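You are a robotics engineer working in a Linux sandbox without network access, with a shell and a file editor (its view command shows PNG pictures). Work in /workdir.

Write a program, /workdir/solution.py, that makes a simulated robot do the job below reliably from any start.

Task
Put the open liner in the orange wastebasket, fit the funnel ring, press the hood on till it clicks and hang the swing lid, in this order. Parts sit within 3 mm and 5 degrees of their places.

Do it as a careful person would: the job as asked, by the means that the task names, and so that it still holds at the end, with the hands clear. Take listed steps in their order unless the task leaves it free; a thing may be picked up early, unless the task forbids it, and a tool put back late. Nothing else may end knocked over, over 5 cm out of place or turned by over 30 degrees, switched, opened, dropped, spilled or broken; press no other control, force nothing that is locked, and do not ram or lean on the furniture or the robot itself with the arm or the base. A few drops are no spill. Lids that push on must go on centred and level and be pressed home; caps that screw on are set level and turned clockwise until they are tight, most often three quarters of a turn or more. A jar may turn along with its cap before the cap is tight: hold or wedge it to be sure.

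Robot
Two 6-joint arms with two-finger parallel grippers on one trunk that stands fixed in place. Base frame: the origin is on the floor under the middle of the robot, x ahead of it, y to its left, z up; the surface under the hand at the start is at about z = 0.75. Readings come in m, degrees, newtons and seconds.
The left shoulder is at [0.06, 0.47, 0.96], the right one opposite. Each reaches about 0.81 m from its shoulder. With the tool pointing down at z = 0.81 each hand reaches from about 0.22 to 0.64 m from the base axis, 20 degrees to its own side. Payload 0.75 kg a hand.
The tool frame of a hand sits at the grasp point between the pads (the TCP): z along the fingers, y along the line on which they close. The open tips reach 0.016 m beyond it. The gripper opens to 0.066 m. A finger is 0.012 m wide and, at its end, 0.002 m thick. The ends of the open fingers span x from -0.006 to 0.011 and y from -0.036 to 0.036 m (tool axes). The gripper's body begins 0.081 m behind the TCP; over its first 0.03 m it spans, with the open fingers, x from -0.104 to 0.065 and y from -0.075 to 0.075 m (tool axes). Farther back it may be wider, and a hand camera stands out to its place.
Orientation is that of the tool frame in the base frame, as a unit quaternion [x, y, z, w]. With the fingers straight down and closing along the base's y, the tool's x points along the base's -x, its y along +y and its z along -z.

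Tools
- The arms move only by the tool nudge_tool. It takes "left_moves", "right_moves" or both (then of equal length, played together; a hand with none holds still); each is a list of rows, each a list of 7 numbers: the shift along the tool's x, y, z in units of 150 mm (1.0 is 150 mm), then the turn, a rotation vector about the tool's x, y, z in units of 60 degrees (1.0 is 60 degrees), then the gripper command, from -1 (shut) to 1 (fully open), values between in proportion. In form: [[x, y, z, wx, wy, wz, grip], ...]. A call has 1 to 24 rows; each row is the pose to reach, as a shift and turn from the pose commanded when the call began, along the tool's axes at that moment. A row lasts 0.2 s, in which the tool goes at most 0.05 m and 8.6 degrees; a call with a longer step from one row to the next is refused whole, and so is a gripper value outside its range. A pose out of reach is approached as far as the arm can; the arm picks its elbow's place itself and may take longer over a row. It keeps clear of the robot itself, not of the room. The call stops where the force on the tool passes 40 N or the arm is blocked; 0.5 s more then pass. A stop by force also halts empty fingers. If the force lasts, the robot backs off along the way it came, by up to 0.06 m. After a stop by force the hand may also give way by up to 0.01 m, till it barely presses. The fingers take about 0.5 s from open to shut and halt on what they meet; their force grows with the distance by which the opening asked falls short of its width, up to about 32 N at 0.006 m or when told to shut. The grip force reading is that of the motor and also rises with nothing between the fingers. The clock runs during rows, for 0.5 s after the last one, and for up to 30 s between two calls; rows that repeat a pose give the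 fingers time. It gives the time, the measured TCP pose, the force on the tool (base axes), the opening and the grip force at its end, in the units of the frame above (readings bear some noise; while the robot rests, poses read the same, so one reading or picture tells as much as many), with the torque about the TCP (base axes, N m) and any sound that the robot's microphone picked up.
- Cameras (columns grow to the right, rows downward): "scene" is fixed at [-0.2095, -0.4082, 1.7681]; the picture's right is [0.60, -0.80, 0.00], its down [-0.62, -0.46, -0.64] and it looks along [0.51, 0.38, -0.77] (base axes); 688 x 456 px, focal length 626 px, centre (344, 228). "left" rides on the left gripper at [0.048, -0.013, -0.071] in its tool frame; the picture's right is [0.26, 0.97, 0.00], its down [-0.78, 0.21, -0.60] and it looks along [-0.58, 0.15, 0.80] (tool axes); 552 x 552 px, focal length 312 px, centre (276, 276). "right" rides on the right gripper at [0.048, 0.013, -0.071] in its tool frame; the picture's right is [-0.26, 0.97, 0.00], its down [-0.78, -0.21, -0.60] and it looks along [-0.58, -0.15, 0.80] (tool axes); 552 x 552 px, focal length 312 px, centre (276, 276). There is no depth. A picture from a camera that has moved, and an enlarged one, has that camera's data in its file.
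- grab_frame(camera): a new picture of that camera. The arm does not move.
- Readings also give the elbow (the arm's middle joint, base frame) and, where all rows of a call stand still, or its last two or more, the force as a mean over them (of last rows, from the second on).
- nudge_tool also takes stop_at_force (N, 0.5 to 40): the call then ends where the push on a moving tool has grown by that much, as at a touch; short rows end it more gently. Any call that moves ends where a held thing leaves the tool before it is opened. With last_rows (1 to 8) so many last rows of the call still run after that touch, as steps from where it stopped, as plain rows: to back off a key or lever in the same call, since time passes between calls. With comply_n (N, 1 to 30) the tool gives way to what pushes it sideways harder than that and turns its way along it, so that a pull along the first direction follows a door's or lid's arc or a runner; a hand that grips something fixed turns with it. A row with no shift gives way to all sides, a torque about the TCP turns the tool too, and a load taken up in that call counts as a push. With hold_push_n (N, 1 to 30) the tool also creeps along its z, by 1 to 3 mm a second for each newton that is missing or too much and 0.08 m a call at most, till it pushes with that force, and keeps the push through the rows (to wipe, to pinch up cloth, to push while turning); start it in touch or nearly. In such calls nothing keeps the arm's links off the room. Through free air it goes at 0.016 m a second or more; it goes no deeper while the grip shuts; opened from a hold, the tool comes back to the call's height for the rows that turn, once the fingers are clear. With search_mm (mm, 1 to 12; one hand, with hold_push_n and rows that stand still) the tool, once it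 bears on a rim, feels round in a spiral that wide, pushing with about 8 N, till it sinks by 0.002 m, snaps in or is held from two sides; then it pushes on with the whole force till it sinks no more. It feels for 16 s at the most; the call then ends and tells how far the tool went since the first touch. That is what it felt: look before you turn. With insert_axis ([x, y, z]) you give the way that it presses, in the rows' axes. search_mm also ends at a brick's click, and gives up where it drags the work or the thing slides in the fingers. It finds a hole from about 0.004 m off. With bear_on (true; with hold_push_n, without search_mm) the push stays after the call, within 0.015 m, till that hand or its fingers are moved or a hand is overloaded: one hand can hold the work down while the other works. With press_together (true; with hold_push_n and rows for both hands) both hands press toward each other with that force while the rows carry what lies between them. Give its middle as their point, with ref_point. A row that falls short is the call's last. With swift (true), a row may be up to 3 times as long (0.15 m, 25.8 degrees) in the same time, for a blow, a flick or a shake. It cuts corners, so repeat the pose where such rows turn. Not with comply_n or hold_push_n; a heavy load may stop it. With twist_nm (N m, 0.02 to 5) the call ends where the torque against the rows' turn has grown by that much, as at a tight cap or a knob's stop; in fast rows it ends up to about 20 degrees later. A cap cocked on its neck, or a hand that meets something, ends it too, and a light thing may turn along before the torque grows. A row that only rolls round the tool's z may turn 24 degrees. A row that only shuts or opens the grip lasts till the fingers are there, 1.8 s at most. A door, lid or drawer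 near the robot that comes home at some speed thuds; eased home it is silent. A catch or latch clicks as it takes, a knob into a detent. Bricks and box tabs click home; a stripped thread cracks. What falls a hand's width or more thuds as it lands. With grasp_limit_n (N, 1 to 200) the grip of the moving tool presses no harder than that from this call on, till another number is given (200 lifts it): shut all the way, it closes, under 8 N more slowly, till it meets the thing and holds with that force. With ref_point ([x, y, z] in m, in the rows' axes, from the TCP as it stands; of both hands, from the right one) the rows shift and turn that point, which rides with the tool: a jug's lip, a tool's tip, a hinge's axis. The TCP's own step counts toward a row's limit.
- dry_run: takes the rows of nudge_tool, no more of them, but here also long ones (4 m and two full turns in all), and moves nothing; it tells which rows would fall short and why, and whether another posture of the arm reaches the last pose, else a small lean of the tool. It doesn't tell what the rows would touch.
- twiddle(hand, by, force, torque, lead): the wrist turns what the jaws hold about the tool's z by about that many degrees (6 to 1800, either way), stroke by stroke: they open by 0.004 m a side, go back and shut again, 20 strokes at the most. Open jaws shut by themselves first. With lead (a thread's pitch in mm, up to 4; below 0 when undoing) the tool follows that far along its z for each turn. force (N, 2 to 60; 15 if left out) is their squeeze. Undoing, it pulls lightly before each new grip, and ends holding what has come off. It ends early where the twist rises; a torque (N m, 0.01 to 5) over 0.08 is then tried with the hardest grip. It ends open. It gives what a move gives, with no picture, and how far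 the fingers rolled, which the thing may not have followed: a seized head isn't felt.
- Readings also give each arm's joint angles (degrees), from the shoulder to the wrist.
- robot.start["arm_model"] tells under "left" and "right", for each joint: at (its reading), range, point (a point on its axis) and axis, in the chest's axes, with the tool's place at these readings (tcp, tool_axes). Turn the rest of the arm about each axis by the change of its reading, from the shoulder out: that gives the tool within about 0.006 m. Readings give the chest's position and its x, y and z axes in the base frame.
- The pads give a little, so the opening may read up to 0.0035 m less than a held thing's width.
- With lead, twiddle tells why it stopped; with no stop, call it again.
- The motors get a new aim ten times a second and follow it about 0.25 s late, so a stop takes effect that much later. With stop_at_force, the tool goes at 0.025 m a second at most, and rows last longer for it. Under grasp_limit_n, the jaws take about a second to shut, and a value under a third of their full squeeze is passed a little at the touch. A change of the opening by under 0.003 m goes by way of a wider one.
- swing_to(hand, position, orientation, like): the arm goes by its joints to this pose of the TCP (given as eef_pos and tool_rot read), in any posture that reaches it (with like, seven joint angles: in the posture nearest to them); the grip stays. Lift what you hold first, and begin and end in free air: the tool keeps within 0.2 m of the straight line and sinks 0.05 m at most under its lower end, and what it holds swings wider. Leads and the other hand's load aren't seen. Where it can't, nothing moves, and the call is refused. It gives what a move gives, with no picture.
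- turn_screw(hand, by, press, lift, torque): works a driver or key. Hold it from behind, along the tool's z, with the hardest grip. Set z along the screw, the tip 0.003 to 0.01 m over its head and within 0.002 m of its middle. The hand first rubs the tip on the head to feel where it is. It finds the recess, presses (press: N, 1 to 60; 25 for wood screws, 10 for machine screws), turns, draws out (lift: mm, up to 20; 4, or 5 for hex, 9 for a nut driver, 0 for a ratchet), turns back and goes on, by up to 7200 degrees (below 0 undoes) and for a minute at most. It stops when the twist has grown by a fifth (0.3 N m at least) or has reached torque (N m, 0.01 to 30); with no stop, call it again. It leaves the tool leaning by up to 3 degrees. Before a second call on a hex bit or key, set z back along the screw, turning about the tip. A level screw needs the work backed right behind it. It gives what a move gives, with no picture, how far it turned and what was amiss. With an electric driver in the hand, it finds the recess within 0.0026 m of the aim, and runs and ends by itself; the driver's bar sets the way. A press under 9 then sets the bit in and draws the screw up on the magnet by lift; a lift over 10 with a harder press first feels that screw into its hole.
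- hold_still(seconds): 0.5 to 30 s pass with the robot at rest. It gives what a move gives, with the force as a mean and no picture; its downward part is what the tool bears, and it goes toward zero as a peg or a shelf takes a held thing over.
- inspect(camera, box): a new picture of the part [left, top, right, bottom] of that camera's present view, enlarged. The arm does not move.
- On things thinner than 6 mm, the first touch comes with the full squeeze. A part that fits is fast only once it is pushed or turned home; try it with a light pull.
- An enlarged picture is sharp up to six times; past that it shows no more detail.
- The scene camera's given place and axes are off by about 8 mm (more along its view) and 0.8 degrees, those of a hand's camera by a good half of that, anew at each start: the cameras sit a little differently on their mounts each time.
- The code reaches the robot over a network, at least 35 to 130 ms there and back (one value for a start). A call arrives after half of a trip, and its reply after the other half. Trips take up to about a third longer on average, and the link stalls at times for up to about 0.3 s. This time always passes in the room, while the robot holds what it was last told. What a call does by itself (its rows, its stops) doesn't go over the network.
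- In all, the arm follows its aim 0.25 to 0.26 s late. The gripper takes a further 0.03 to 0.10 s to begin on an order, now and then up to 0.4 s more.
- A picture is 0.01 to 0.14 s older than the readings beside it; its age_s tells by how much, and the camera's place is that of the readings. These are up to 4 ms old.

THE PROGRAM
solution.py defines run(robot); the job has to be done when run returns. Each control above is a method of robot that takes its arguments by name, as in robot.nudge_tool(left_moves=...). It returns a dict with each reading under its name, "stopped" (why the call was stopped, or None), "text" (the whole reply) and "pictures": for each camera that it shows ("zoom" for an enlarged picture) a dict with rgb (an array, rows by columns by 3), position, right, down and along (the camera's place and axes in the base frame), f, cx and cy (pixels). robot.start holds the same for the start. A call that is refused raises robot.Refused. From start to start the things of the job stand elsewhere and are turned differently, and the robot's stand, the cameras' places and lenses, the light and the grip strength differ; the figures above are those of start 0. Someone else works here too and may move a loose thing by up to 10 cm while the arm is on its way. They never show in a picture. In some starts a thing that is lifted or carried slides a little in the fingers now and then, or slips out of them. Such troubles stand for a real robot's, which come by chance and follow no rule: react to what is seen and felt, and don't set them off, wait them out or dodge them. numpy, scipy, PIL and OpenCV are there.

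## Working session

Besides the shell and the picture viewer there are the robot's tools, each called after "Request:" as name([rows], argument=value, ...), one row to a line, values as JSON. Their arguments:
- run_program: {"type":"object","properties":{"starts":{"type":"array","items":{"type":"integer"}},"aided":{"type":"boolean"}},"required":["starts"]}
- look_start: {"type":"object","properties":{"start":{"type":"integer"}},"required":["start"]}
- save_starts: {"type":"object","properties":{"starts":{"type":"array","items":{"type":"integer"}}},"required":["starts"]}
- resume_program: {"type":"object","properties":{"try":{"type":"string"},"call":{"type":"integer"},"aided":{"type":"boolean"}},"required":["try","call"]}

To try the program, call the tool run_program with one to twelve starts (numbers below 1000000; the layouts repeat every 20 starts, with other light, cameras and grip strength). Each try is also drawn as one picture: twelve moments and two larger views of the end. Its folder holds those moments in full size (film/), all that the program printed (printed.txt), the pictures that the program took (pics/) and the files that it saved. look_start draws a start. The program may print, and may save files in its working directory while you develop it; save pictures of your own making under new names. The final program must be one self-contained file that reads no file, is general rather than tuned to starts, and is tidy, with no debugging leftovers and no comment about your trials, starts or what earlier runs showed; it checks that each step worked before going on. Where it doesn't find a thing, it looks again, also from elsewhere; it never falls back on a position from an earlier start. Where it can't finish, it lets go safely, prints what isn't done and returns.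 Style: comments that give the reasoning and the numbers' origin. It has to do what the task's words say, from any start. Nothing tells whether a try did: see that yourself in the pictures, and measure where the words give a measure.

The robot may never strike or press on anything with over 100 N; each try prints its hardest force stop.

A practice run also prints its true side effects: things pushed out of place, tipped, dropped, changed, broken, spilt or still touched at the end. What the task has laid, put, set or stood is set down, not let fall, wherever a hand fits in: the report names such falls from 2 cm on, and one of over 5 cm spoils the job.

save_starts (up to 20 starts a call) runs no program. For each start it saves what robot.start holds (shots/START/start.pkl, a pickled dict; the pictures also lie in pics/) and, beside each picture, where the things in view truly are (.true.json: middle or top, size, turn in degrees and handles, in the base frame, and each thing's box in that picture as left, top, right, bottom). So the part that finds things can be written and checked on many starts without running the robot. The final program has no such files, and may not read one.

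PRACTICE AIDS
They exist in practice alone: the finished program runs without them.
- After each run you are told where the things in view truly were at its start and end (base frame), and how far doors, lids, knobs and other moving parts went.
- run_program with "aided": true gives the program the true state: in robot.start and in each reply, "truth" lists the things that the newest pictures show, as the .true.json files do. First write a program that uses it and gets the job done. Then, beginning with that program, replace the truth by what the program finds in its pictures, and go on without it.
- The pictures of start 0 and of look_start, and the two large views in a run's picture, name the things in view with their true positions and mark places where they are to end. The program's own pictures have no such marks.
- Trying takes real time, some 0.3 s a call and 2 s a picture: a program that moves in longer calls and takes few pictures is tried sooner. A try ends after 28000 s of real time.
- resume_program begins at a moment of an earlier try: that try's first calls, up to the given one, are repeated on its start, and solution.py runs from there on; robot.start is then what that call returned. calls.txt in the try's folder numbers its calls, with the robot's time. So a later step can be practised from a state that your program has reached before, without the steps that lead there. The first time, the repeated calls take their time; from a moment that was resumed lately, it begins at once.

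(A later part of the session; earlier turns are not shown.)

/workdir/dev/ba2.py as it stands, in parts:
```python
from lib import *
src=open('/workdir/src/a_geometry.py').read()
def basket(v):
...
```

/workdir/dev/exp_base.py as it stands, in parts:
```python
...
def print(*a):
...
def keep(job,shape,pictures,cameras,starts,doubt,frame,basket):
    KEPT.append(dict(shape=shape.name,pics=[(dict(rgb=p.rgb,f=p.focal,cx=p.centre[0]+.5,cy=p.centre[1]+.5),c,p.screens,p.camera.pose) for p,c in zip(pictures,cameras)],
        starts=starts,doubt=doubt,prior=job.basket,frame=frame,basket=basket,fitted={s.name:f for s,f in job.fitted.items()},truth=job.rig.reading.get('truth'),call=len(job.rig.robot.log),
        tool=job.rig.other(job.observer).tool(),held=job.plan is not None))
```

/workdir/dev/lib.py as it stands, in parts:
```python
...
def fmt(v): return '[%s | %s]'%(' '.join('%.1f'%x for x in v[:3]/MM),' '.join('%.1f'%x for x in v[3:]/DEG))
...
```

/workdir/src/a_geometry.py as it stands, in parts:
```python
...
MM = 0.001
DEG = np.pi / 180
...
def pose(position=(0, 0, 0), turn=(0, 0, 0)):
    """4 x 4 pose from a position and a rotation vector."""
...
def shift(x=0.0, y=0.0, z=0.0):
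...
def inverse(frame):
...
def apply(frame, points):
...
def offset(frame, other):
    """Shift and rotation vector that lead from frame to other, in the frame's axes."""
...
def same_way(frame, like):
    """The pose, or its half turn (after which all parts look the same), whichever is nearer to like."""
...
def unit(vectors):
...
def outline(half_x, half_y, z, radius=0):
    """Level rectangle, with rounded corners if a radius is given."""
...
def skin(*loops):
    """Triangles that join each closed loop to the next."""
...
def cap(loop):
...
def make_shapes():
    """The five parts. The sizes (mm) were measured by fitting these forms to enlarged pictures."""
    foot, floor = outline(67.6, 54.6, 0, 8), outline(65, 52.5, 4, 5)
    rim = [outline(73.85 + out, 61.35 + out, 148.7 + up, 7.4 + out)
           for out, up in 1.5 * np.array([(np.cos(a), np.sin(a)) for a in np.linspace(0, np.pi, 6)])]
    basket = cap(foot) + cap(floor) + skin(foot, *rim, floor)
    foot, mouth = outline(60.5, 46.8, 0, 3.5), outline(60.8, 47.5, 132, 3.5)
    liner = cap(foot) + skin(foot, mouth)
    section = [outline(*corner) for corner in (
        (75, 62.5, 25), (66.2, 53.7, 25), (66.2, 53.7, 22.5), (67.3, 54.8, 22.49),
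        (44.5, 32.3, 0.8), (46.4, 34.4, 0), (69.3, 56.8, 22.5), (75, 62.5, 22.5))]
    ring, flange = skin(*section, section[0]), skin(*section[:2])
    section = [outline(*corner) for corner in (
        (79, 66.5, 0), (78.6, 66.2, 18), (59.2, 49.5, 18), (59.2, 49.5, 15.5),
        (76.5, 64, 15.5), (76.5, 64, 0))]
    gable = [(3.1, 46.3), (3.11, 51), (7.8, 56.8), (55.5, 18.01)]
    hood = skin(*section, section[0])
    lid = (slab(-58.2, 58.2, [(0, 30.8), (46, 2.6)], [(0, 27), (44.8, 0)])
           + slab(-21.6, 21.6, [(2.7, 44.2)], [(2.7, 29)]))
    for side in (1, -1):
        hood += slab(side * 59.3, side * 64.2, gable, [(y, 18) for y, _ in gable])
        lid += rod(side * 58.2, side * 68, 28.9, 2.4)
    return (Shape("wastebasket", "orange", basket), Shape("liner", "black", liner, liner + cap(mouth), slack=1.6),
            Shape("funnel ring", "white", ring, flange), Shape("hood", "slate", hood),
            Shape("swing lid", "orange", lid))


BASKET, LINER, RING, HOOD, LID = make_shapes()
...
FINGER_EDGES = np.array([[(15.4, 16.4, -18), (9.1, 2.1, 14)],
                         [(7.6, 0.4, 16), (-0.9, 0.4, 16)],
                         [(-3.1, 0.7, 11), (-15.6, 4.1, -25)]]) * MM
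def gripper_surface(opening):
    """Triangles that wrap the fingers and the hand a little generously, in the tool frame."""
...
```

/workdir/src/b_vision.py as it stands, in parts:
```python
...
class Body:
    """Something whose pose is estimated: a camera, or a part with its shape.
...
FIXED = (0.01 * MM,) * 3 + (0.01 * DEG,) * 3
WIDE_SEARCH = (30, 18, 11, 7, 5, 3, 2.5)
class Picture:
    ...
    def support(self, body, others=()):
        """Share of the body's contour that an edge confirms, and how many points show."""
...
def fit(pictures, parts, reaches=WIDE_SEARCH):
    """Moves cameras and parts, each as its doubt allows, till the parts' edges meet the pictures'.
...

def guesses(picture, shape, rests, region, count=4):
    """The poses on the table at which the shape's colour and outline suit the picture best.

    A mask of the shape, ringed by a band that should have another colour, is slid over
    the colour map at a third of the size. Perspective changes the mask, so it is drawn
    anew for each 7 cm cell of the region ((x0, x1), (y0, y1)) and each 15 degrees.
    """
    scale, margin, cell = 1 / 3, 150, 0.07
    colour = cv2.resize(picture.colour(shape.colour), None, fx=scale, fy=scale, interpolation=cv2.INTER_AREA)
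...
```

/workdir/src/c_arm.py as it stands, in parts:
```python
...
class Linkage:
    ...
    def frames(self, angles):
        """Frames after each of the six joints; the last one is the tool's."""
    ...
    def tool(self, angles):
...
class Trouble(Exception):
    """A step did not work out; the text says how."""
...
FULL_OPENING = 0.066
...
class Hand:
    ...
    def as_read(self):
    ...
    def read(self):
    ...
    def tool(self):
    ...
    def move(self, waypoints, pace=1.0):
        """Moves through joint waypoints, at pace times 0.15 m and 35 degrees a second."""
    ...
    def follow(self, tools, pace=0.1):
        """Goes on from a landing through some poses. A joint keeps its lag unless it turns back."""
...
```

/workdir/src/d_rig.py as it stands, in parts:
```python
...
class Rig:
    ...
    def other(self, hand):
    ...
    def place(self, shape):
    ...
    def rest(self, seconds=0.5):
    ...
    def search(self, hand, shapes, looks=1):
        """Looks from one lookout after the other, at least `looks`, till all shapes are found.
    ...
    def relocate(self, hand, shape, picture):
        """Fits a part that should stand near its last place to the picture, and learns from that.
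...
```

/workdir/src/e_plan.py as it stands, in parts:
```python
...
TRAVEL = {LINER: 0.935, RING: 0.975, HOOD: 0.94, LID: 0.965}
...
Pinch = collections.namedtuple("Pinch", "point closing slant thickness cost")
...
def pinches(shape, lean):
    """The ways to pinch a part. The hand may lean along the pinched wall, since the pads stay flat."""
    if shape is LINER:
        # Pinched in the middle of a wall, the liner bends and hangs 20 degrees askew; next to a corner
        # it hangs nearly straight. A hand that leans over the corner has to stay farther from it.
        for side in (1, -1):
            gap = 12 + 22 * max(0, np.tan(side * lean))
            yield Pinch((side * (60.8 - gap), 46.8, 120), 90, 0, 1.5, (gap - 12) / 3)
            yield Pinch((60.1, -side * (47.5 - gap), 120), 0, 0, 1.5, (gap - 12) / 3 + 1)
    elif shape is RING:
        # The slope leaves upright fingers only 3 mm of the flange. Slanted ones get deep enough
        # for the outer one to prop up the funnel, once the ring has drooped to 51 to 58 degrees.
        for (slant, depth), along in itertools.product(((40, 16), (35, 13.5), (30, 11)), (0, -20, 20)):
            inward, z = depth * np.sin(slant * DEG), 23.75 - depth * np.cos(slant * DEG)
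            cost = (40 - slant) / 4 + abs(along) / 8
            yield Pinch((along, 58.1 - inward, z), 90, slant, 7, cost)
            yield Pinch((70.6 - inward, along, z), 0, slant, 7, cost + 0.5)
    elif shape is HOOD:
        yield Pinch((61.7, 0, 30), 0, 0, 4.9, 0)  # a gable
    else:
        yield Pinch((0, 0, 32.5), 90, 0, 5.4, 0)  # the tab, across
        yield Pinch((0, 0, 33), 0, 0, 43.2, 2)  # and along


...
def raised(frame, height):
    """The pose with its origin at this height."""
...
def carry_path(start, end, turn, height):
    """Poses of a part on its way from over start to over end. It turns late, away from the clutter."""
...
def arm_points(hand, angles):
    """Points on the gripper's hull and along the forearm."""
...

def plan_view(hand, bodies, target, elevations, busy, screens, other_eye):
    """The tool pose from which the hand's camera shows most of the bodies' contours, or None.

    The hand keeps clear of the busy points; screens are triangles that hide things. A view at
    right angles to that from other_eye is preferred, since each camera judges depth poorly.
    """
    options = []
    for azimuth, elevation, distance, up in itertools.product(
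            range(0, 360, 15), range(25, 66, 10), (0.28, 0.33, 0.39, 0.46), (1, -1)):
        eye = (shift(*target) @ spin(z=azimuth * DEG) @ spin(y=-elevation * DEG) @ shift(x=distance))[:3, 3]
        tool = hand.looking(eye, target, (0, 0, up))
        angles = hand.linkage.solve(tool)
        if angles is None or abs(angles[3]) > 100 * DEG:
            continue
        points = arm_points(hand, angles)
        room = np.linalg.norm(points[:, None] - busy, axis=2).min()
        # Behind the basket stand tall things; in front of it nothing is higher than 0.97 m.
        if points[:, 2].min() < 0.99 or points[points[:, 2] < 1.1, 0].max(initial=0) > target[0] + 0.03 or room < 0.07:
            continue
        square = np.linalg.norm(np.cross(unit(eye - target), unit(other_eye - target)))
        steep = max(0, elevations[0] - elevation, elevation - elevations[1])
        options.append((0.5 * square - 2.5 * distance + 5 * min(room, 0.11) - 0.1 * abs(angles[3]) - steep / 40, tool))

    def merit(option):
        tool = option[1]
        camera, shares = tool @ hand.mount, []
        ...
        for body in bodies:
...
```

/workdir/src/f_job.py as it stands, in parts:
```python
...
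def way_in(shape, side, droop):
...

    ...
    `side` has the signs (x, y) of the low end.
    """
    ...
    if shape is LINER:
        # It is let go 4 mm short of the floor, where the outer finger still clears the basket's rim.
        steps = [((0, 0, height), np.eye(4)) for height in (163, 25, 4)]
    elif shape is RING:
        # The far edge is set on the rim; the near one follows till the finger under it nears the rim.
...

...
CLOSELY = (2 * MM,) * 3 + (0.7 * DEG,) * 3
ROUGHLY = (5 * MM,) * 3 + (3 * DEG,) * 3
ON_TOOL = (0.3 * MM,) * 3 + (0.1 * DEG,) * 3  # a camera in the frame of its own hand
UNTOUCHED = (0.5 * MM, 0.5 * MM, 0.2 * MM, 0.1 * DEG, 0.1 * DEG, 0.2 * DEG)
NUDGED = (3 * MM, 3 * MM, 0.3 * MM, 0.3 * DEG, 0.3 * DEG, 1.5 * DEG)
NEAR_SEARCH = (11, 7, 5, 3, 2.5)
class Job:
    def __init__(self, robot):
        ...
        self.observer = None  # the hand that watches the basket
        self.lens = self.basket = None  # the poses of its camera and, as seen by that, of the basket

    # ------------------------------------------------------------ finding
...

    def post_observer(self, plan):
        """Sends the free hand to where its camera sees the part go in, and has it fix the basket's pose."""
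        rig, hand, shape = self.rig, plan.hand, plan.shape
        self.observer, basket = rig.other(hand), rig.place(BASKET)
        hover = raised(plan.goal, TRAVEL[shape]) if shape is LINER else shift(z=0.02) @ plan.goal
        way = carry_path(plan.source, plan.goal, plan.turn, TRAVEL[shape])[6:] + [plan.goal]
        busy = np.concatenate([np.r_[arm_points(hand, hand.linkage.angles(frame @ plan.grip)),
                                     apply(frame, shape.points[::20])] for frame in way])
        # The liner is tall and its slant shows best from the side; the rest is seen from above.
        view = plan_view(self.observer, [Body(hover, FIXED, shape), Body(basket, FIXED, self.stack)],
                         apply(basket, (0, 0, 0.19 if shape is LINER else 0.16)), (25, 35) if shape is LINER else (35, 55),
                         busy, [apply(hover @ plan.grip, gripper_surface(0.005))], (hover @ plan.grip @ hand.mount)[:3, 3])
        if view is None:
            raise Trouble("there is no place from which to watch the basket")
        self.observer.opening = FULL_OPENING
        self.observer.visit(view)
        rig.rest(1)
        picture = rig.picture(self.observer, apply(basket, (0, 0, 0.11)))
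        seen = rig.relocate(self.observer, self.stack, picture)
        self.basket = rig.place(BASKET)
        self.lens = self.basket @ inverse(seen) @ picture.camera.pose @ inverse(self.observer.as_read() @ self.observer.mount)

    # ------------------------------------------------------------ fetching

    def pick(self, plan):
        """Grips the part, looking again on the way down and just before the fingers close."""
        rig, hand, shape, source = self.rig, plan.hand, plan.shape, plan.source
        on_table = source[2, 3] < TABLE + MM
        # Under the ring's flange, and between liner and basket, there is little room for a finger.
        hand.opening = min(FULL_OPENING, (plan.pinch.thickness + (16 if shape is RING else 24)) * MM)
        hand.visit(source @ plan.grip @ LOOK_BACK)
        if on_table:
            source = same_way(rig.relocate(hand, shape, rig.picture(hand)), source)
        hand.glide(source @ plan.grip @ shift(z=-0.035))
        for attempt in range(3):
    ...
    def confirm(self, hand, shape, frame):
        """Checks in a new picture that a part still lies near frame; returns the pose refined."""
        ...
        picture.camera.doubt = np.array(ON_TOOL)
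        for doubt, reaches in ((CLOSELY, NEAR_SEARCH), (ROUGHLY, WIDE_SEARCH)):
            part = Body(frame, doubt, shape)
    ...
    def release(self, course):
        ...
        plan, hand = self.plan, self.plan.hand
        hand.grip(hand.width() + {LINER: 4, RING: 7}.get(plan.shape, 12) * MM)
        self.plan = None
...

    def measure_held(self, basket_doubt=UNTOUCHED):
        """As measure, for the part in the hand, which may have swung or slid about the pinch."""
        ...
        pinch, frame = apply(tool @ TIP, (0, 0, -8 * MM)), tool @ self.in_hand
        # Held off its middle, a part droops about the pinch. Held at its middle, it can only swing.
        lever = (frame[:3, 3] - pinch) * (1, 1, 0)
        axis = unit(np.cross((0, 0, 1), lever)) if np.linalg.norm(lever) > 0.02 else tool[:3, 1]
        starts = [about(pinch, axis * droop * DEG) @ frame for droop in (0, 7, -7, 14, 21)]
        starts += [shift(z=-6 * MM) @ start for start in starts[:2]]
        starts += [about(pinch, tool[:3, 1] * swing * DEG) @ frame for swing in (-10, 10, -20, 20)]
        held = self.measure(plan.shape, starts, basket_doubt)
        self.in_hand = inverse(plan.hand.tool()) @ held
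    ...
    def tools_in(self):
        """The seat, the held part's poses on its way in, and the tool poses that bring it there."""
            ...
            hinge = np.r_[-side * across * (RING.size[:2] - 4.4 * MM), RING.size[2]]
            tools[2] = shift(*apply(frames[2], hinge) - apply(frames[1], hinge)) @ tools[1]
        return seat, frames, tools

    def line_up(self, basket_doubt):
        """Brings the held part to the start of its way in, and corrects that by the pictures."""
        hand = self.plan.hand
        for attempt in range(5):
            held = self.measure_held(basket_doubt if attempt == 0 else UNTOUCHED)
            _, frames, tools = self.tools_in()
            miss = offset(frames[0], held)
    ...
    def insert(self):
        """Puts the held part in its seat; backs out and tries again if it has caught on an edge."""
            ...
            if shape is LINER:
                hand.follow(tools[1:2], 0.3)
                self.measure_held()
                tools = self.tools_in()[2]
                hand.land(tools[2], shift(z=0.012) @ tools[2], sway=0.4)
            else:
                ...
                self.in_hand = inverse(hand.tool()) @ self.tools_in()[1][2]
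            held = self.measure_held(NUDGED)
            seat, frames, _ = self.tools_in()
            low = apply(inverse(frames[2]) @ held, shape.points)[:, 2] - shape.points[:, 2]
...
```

View /workdir/v/see.png

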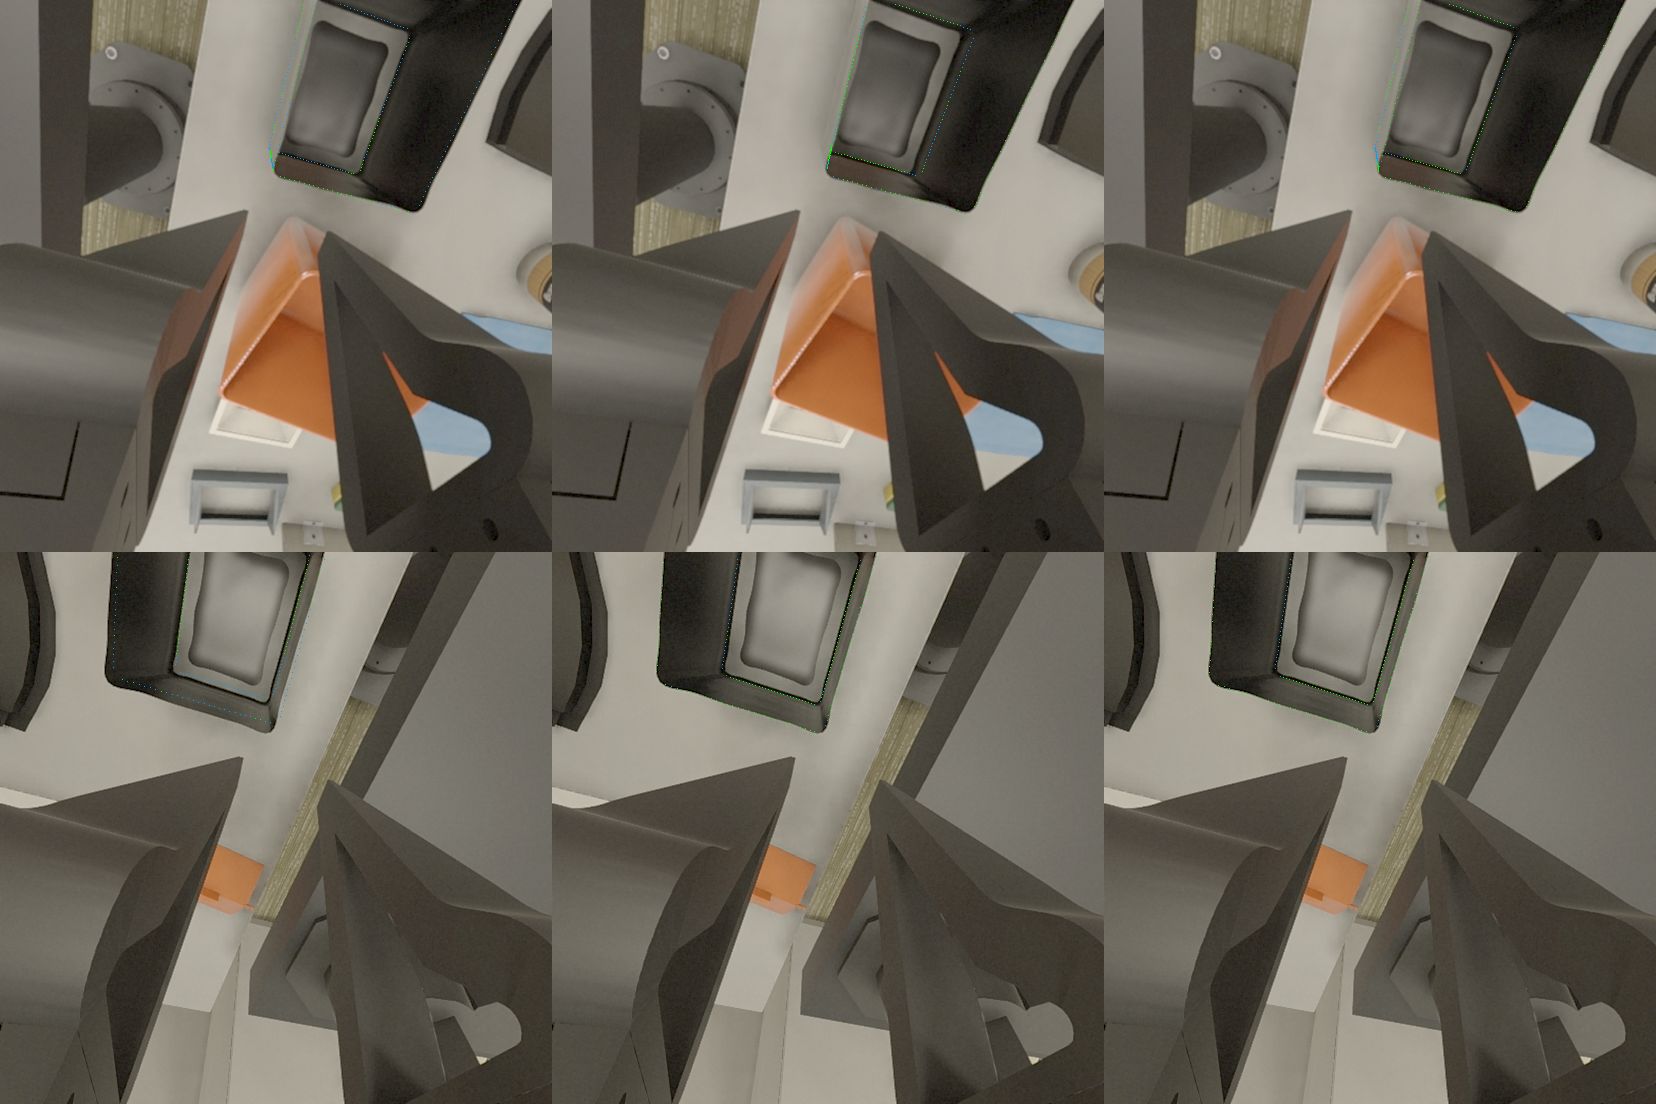

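```bash
cd /workdir; python3 - <<'E'
def sub(p,*pairs):
    s=open(p).read()
    for a,b in zip(pairs[::2],pairs[1::2]):
        assert s.count(a)==1,(p,s.count(a),a)
        s=s.replace(a,b)
    open(p,'w').write(s)
open('dev/sub.py','w').write('''def sub(p,*pairs):
    p='/workdir/src/'+p; s=open(p).read()
    for a,b in zip(pairs[::2],pairs[1::2]):
        assert s.count(a)==1,(p,s.count(a),a)
        s=s.replace(a,b)
    open(p,'w').write(s)
def method(p,name,new):
    """replaces a def (to the next def/section of the same or lower indent)"""
    import re
    p='/workdir/src/'+p; s=open(p).read()
    m=re.search(r'^( *)def %s\\(.*?(?=\\n\\n(?:\\n|\\1(?:def |# ---))|\\Z)'%name,s,re.S|re.M); assert m,name
    open(p,'w').write(s[:m.start()]+new.strip('\\n')+s[m.end():]+('\\n' if m.end()==len(s) else ''))
''')
E
cd dev; python3 - <<'E'
from sub import *
sub('a_geometry.py','''    foot, mouth = outline(60.5, 46.8, 0, 3.5), outline(60.8, 47.5, 132, 3.5)
    liner = cap(foot) + skin(foot, mouth)
''','''    heel = [outline(60.5 - inset, 46.8 - inset, z, 3.5 - inset) for inset, z in ((2.5, 0), (0.7, 0.7), (0, 2.5))]
    mouth = outline(60.8, 47.5, 132, 3.5)
    liner = cap(heel[0]) + skin(*heel, mouth)
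''')
sub('e_plan.py','''            yield Pinch((side * (60.8 - gap), 46.8, 120), 90, 0, 1.5, (gap - 12) / 3)
            yield Pinch((60.1, -side * (47.5 - gap), 120), 0, 0, 1.5, (gap - 12) / 3 + 1)
''','''            cost = (gap - 12) / 3 + abs(lean) / (6 * DEG)  # a leaning finger also meets the basket's rim sooner
            yield Pinch((side * (60.8 - gap), 46.8, 121), 90, 0, 1.5, cost)
            yield Pinch((60.1, -side * (47.5 - gap), 121), 0, 0, 1.5, cost + 1)
''')
sub('e_plan.py','def plan_view(hand, bodies, target, elevations, busy, screens, other_eye):','def plan_view(hand, bodies, target, elevations, busy, screens, other_eye, start=None):',
'''    The hand keeps clear of the busy points; screens are triangles that hide things. A view at
    right angles to that from other_eye is preferred, since each camera judges depth poorly.
''','''    The hand keeps clear of the busy points, also on its way from the joint angles start. Screens
    are triangles that hide things. A view at right angles to that from other_eye is preferred,
    since each camera judges depth poorly.
''','''        points = arm_points(hand, angles)
''','''        way = [angles] if start is None else np.linspace(angles, start, 5)[:-1]
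        points = np.concatenate([arm_points(hand, step) for step in way])
''','0.5 * square - 2.5','(0.5 if start is None else 2) * square - 2.5')
method('f_job.py','post_observer','''
    def post_observer(self, plan):
        """Sends the free hand to where its camera sees the part go in, and has it fix the basket's pose.

        The liner fills the view of the hand that holds it, so for that the observer has two posts.
        """
        rig, hand, shape = self.rig, plan.hand, plan.shape
        observer, basket = rig.other(hand), rig.place(BASKET)
        hover = raised(plan.goal, TRAVEL[shape]) if shape is LINER else shift(z=0.02) @ plan.goal
        way = carry_path(plan.source, plan.goal, plan.turn, TRAVEL[shape])[6:] + [plan.goal]
        busy = np.concatenate([np.r_[arm_points(hand, hand.linkage.angles(frame @ plan.grip)),
                                     apply(frame, shape.points[::20])] for frame in way])
        # The liner is tall and its slant shows best from the side; the rest is seen from above.
        height, elevations = (0.18, (25, 35)) if shape is LINER else (0.16, (35, 55))
        scene = ([Body(hover, FIXED, shape), Body(basket, FIXED, self.stack)], apply(basket, (0, 0, height)),
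                 elevations, busy, [apply(hover @ plan.grip, gripper_surface(0.005))])
        views = [plan_view(observer, *scene, (hover @ plan.grip @ hand.mount)[:3, 3])]
        if views[0] is None:
            raise Trouble("there is no place from which to watch the basket")
        if shape is LINER:
            second = plan_view(observer, *scene, (views[0] @ observer.mount)[:3, 3], observer.linkage.angles(views[0]))
            views += [] if second is None else [second]
        self.observer, self.posts, observer.opening = observer, [], FULL_OPENING
        for view in views:
            (observer.go if self.posts else observer.visit)(view)
            rig.rest(1)
            picture = rig.picture(observer, apply(basket, (0, 0, 0.11)))
            seen = rig.relocate(observer, self.stack, picture)
            correction = inverse(seen) @ picture.camera.pose @ inverse(observer.as_read() @ observer.mount)
            self.posts.insert(0, (observer.aim, correction))
            print("  post", (apply(inverse(basket), (view @ observer.mount)[:3, 3]) / MM).round())  #D
        self.basket = rig.place(BASKET)
        self.posts = [(angles, self.basket @ correction) for angles, correction in self.posts]
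''')
sub('f_job.py','''        self.lens = self.basket = None  # the poses of its camera and, as seen by that, of the basket
''','''        self.posts = []  # its joint angles at each post, the present one first, and its readings' correction
        self.basket = None  # the basket's pose as it sees it
''','''        if on_table:
            source = same_way(rig.relocate(hand, shape, rig.picture(hand)), source)
''','''        if on_table and shape is not LINER:  # too little of the liner shows to learn from
            source = same_way(rig.relocate(hand, shape, rig.picture(hand)), source)
        else:
            source = self.confirm(hand, shape, source)
''','((CLOSELY, NEAR_SEARCH), (ROUGHLY, WIDE_SEARCH))','((CLOSELY, NEAR_SEARCH), (LYING, WIDE_SEARCH))',
'''ROUGHLY = (5''','''LYING = (8 * MM, 8 * MM, 3 * MM, 1 * DEG, 1 * DEG, 4 * DEG)
ROUGHLY = (5''','''ON_TOOL = ''','''RETURNED = (1 * MM,) * 3 + (0.2 * DEG,) * 3  # a camera that has come back to a post
ON_TOOL = ''')
method('f_job.py','measure','''
    def measure(self, shape, starts, basket_doubt, doubt=ROUGHLY):
        """Fits a part, from the best of several first guesses, and the basket to both hands' pictures.

        The observer has seen the basket uncovered from its posts, so its views are the reference.
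        """
        rig, observer, pictures = self.rig, self.observer, []
        middle = apply(starts[0], (0, 0, shape.size[2] / 2)) * 0.6 + apply(self.basket, (0, 0, 0.1)) * 0.4
        for angles, correction in self.posts:
            if pictures:
                observer.move([angles])
            rig.rest()
            pictures.append(rig.picture(observer, middle, 0.125 + 0.4 * max(0, middle[2] - 0.9)))
            pictures[-1].camera = Body(correction @ observer.as_read() @ observer.mount,
                                       FIXED if len(self.posts) == 1 else RETURNED)
        self.posts.reverse()
        watching = list(pictures)
        if shape is not LINER or not self.plan:
            pictures.append(rig.picture(rig.other(observer)))
        cameras, fits = [picture.camera.pose for picture in pictures], []
        for start in starts:
            for picture, camera in zip(pictures, cameras):
                picture.camera.pose = camera
            bodies = part, stack = Body(start, doubt, shape), Body(self.basket, basket_doubt, self.stack)
            fit(pictures, bodies)
            fits.append((agreement(watching, part, bodies), agreement(watching, stack, bodies), part.pose, stack.pose))
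            notes = (notes if len(fits) > 1 else []) + [(sum(fits[-1][:2]), len(fits), " ".join("%.2f/%d" % p.support(b, bodies) for p in pictures for b in bodies), "cam", fmt(offset(cameras[-1], pictures[-1].camera.pose)), "basket", fmt(offset(self.basket, stack.pose)))]  #D
            if fits[-1][0] > 0.76 and fits[-1][1] > 0.6:
                break
        *shares, frame, basket = max(fits, key=lambda entry: entry[0] + entry[1])
        print("  fit %d of" % len(fits), *max(notes)[1:]); keep(self, shape, pictures, cameras, starts, basket_doubt, frame, basket)  #D
        if shares[0] < 0.55 or shares[1] < 0.45:
            raise Trouble(f"the {shape.name} and the basket do not show as they should")
        self.basket = basket
        return frame
''')
sub('b_vision.py','''def guesses(''','''def agreement(pictures, body, others):
    """Share of the body's contour, over all pictures, that an edge confirms."""
    shares, counts = np.array([picture.support(body, others) for picture in pictures]).T
    return shares @ counts / max(counts.sum(), 1)


def guesses(''')
sub('f_job.py','''        # Held off its middle, a part droops about the pinch. Held at its middle, it can only swing.
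        lever = (frame[:3, 3] - pinch) * (1, 1, 0)
        axis = unit(np.cross((0, 0, 1), lever)) if np.linalg.norm(lever) > 0.02 else tool[:3, 1]
''','''        # It droops about the pinched wall, by giving way, and swings about the closing line, by slipping.
        axis = unit(np.cross((0, 0, 1), tool[:3, 1])) * np.sign(tool[:3, 1] @ (frame[:3, 3] - pinch))
''','''        # It is let go 4 mm short of the floor, where the outer finger still clears the basket's rim.
        steps = [((0, 0, height), np.eye(4)) for height in (163, 25, 4)]
''','''        steps = [((0, 0, height), np.eye(4)) for height in (160, 60, 0)]
''','''            tools[2] = shift(*apply(frames[2], hinge) - apply(frames[1], hinge)) @ tools[1]
''','''            tools[2] = shift(*apply(frames[2], hinge) - apply(frames[1], hinge)) @ tools[1]
        if shape is LINER:
            # It is let go short of the floor, by 15 mm at most, before the outer finger's back meets the rim.
            backs = [(np.linspace(*FINGER_EDGES[0], 30) + (0, 1.8 * MM, 0)) * (x, y, 1) for x in (-0.5, 1) for y in (-1, 1)]
            backs = apply(inverse(self.basket) @ tools[2], np.concatenate(backs))
            lowest = backs[(np.abs(backs[:, :2]) > (71.8 * MM, 59.3 * MM)).any(1), 2].min(initial=1)
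            lift = shift(z=np.clip(149.5 * MM - lowest, 1 * MM, 15 * MM))
            frames[2], tools[2] = lift @ frames[2], lift @ tools[2]
''','''                hand.follow(tools[1:2], 0.3)
                self.measure_held()
                tools = self.tools_in()[2]
''','''                hand.follow(tools[1:2], 0.3)
                self.measure_held(doubt=TRACKED)
                tools = self.tools_in()[2]
''','''            held = self.measure_held(NUDGED)
''','''            held = self.measure_held(NUDGED, TRACKED if shape is LINER else ROUGHLY)
''','def measure_held(self, basket_doubt=UNTOUCHED):','def measure_held(self, basket_doubt=UNTOUCHED, doubt=ROUGHLY):','held = self.measure(plan.shape, starts, basket_doubt)','held = self.measure(plan.shape, starts[:1] if doubt is TRACKED else starts, basket_doubt, doubt)',
'''LYING = (''','''TRACKED = (1.5 * MM,) * 3 + (0.1 * DEG, 0.1 * DEG, 0.5 * DEG)
LYING = (''','''{LINER: 4, RING: 7}''','''{LINER: 2.5, RING: 7}''')
E
sed -i 's/pics=\[Picture(d,Body(c1 if final else c0,FIXED if k==0 else CALIBRATED),sc) for k,(d,c0,sc,c1) in enumerate(m\[.pics.\])\]/pics=[Picture(d,Body(c1 if final else c0,dd),sc) for k,(d,c0,sc,c1,dd) in enumerate(m["pics"])]/' lib.py
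sed -i 's/c,p.screens,p.camera.pose) for/c,p.screens,p.camera.pose,p.camera.doubt) for/' exp_base.py
cd ..; ./mk.sh dev; grep -n "def \|^class " src/f_job.py | wc -l
```

```text
23
```

Request:
run_program(starts=[0,7,9,12], aided=true)

```text
start 0: the program crashed; ended at 255 s after 128 calls; force stops 0; side effects: none; picture: runs/018_start0/film.png
truly, at the start (base frame, m): open liner middle [0.32, 0.205, 0.808]; desk bin top [0.395, 0.02, 0.754], turned -90.0 degrees; funnel ring middle [0.328, -0.165, 0.762], turned 64.0 degrees; swing lid middle [0.278, 0.473, 0.772], turned -10.0 degrees; basket hood middle [0.351, -0.373, 0.778], turned -87.0 degrees; orange wastebasket middle [0.395, 0.02, 0.825], turned -90.0 degrees; paper cup middle [0.62, 0.12, 0.806], turned -90.0 degrees; spare bin bag middle [0.562, 0.276, 0.757]
truly, at the end (base frame, m): open liner middle [0.395, 0.024, 0.812]; funnel ring middle [0.328, -0.165, 0.762], turned 64.0 degrees; swing lid middle [0.278, 0.473, 0.772], turned -10.0 degrees; basket hood middle [0.351, -0.373, 0.778], turned -87.0 degrees; basket leaflet middle [0.466, 0.596, 0.857], turned -87.0 degrees
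truly, parts that move: spray bottle trigger turns from 0 (shut) to 20 (open) degrees: -0 at the start, -0 to -0 on the way, -0 at the end
TROUBLE the right arm stopped (out of reach)
cpu 61
Traceback (most recent call last):
  File "solution.py", line 1427, in run
    job.mount(shape)
    ~~~~~~~~~^^^^^^^
  File "solution.py", line 1409, in mount
    self.pick(plan)
    ~~~~~~~~~^^^^^^
  File "solution.py", line 1191, in pick
    hand.land(source @ plan.grip, source @ plan.grip @ shift(z=-0.012), 1.2 * MM, sway=0.4)
    ~~~~~~~~~^^^^^^^^^^^^^^^^^^^^^^^^^^^^^^^^^^^^^^^^^^^^^^^^^^^^^^^^^^^^^^^^^^^^^^^^^^^^^^
  File "solution.py", line 714, in land
    self.move([goal + lag + run_up], 0.5)
    ~~~~~~~~~^^^^^^^^^^^^^^^^^^^^^^^^^^^^
  File "solution.py", line 668, in move
    self.play(np.array([np.interp(ticks, clock, joint) for joint in path.T]).T)
    ~~~~~~~~~^^^^^^^^^^^^^^^^^^^^^^^^^^^^^^^^^^^^^^^^^^^^^^^^^^^^^^^^^^^^^^^^^^
  File "solution.py", line 658, in play
    raise Trouble(f"the {self.name} arm stopped ({self.rig.reading['stopped'] or 'out of reach'})")
<run_path>.Trouble: the right arm stopped (out of reach)

During handling of the above exception, another exception occurred:

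Traceback (most recent call last):
  File "solution.py", line 1463, in run
    try: main(robot)
         ~~~~^^^^^^^
  File "solution.py", line 1438, in run
    job.find(job.stack)
    ~~~~~~~~^^^^^^^^^^^
  File "solution.py", line 1132, in find
    raise Trouble(f"the {shape.name} is not to be seen")
<run_path>.Trouble: the wastebasket is not to be seen

start 7: the program ran to its end; ended at 393 s after 190 calls; force stops 0; side effects: bin hood is still touched; picture: runs/018_start7/film.png
truly, at the start (base frame, m): open liner middle [0.42, 0.055, 0.808]; desk bin top [0.389, -0.097, 0.754], turned -88.0 degrees; funnel ring middle [0.519, -0.335, 0.762], turned 138.0 degrees; swing lid middle [0.371, 0.269, 0.772], turned -91.0 degrees; basket hood middle [0.489, -0.608, 0.778], turned 20.0 degrees; orange wastebasket middle [0.389, -0.097, 0.825], turned -88.0 degrees; spare bin bag middle [0.662, 0.126, 0.757]; sponge middle [0.7, -0.49, 0.766]; paper cup middle [0.72, -0.03, 0.806], turned -90.0 degrees; basket leaflet middle [0.558, 0.413, 0.857], turned -79.0 degrees
truly, at the end (base frame, m): open liner middle [0.388, -0.093, 0.814]; desk bin top [0.388, -0.097, 0.754], turned -88.0 degrees; funnel ring middle [0.388, -0.097, 0.891], turned 93.0 degrees; swing lid middle [0.371, 0.269, 0.772], turned -91.0 degrees; basket hood middle [0.388, -0.097, 0.918], turned 92.0 degrees; orange wastebasket middle [0.388, -0.097, 0.825], turned -88.0 degrees; paper cup middle [0.72, -0.03, 0.806], turned -90.0 degrees; spare bin bag middle [0.662, 0.126, 0.757]
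truly, parts that move: spray bottle trigger turns from 0 (shut) to 20 (open) degrees: -0 at the start, -0 to -0 on the way, -0 at the end
TROUBLE the hood has been moved
TROUBLE the hood and the basket do not show as they should
cpu 84

start 9: the program ran to its end; ended at 470 s after 237 calls; force stops 0; side effects: none; picture: runs/018_start9/film.png
truly, at the start (base frame, m): open liner middle [0.37, 0.205, 0.808]; desk bin top [0.419, 0.024, 0.754], turned -14.0 degrees; funnel ring middle [0.42, -0.158, 0.762], turned 89.0 degrees; swing lid middle [0.352, 0.397, 0.772], turned 107.0 degrees; basket hood middle [0.442, -0.411, 0.778], turned 9.0 degrees; orange wastebasket middle [0.419, 0.024, 0.825], turned -14.0 degrees; paper cup middle [0.67, 0.12, 0.806], turned -90.0 degrees; spare bin bag middle [0.612, 0.276, 0.757]
truly, at the end (base frame, m): open liner middle [0.423, 0.028, 0.813]; funnel ring middle [0.424, 0.03, 0.89], turned 167.0 degrees; swing lid middle [0.425, 0.031, 0.932], turned 167.0 degrees; basket hood middle [0.424, 0.031, 0.917], turned -13.0 degrees; orange wastebasket middle [0.424, 0.031, 0.825], turned -13.0 degrees; basket leaflet middle [0.518, 0.571, 0.857], turned -89.0 degrees
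truly, parts that move: spray bottle trigger turns from 0 (shut) to 20 (open) degrees: -0 at the start, -0 to -0 on the way, -0 at the end
cpu 107

start 12: the program ran to its end; ended at 184 s after 85 calls; force stops 0; side effects: desk bin is still touched; bin liner is still touched; picture: runs/018_start12/film.png
truly, at the start (base frame, m): open liner middle [0.37, 0.105, 0.808]; desk bin top [0.341, -0.09, 0.754], turned 11.0 degrees; funnel ring middle [0.42, -0.305, 0.762], turned 24.0 degrees; swing lid middle [0.314, 0.299, 0.772], turned -21.0 degrees; basket hood middle [0.406, -0.535, 0.778], turned 146.0 degrees; orange wastebasket middle [0.341, -0.09, 0.825], turned 11.0 degrees; paper cup middle [0.67, 0.02, 0.806], turned -90.0 degrees; spare bin bag middle [0.612, 0.176, 0.757]
truly, at the end (base frame, m): open liner middle [0.341, -0.098, 0.833]; funnel ring middle [0.42, -0.305, 0.762], turned 24.0 degrees; swing lid middle [0.314, 0.299, 0.772], turned -21.0 degrees; basket hood middle [0.406, -0.535, 0.778], turned 146.0 degrees; orange wastebasket middle [0.335, -0.099, 0.825], turned 5.0 degrees; spray bottle trigger middle [0.813, -0.44, 0.975], turned to -0.0 degrees (shut 0.0, open 20.0); paper cup middle [0.67, 0.02, 0.806], turned -90.0 degrees; sponge middle [0.65, -0.44, 0.766]; spare bin bag middle [0.612, 0.176, 0.757]
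truly, parts that move: spray bottle trigger turns from 0 (shut) to 20 (open) degrees: -0 at the start, -0 to -0 on the way, -0 at the end
TROUBLE the liner and the basket do not show as they should
cpu 57
```

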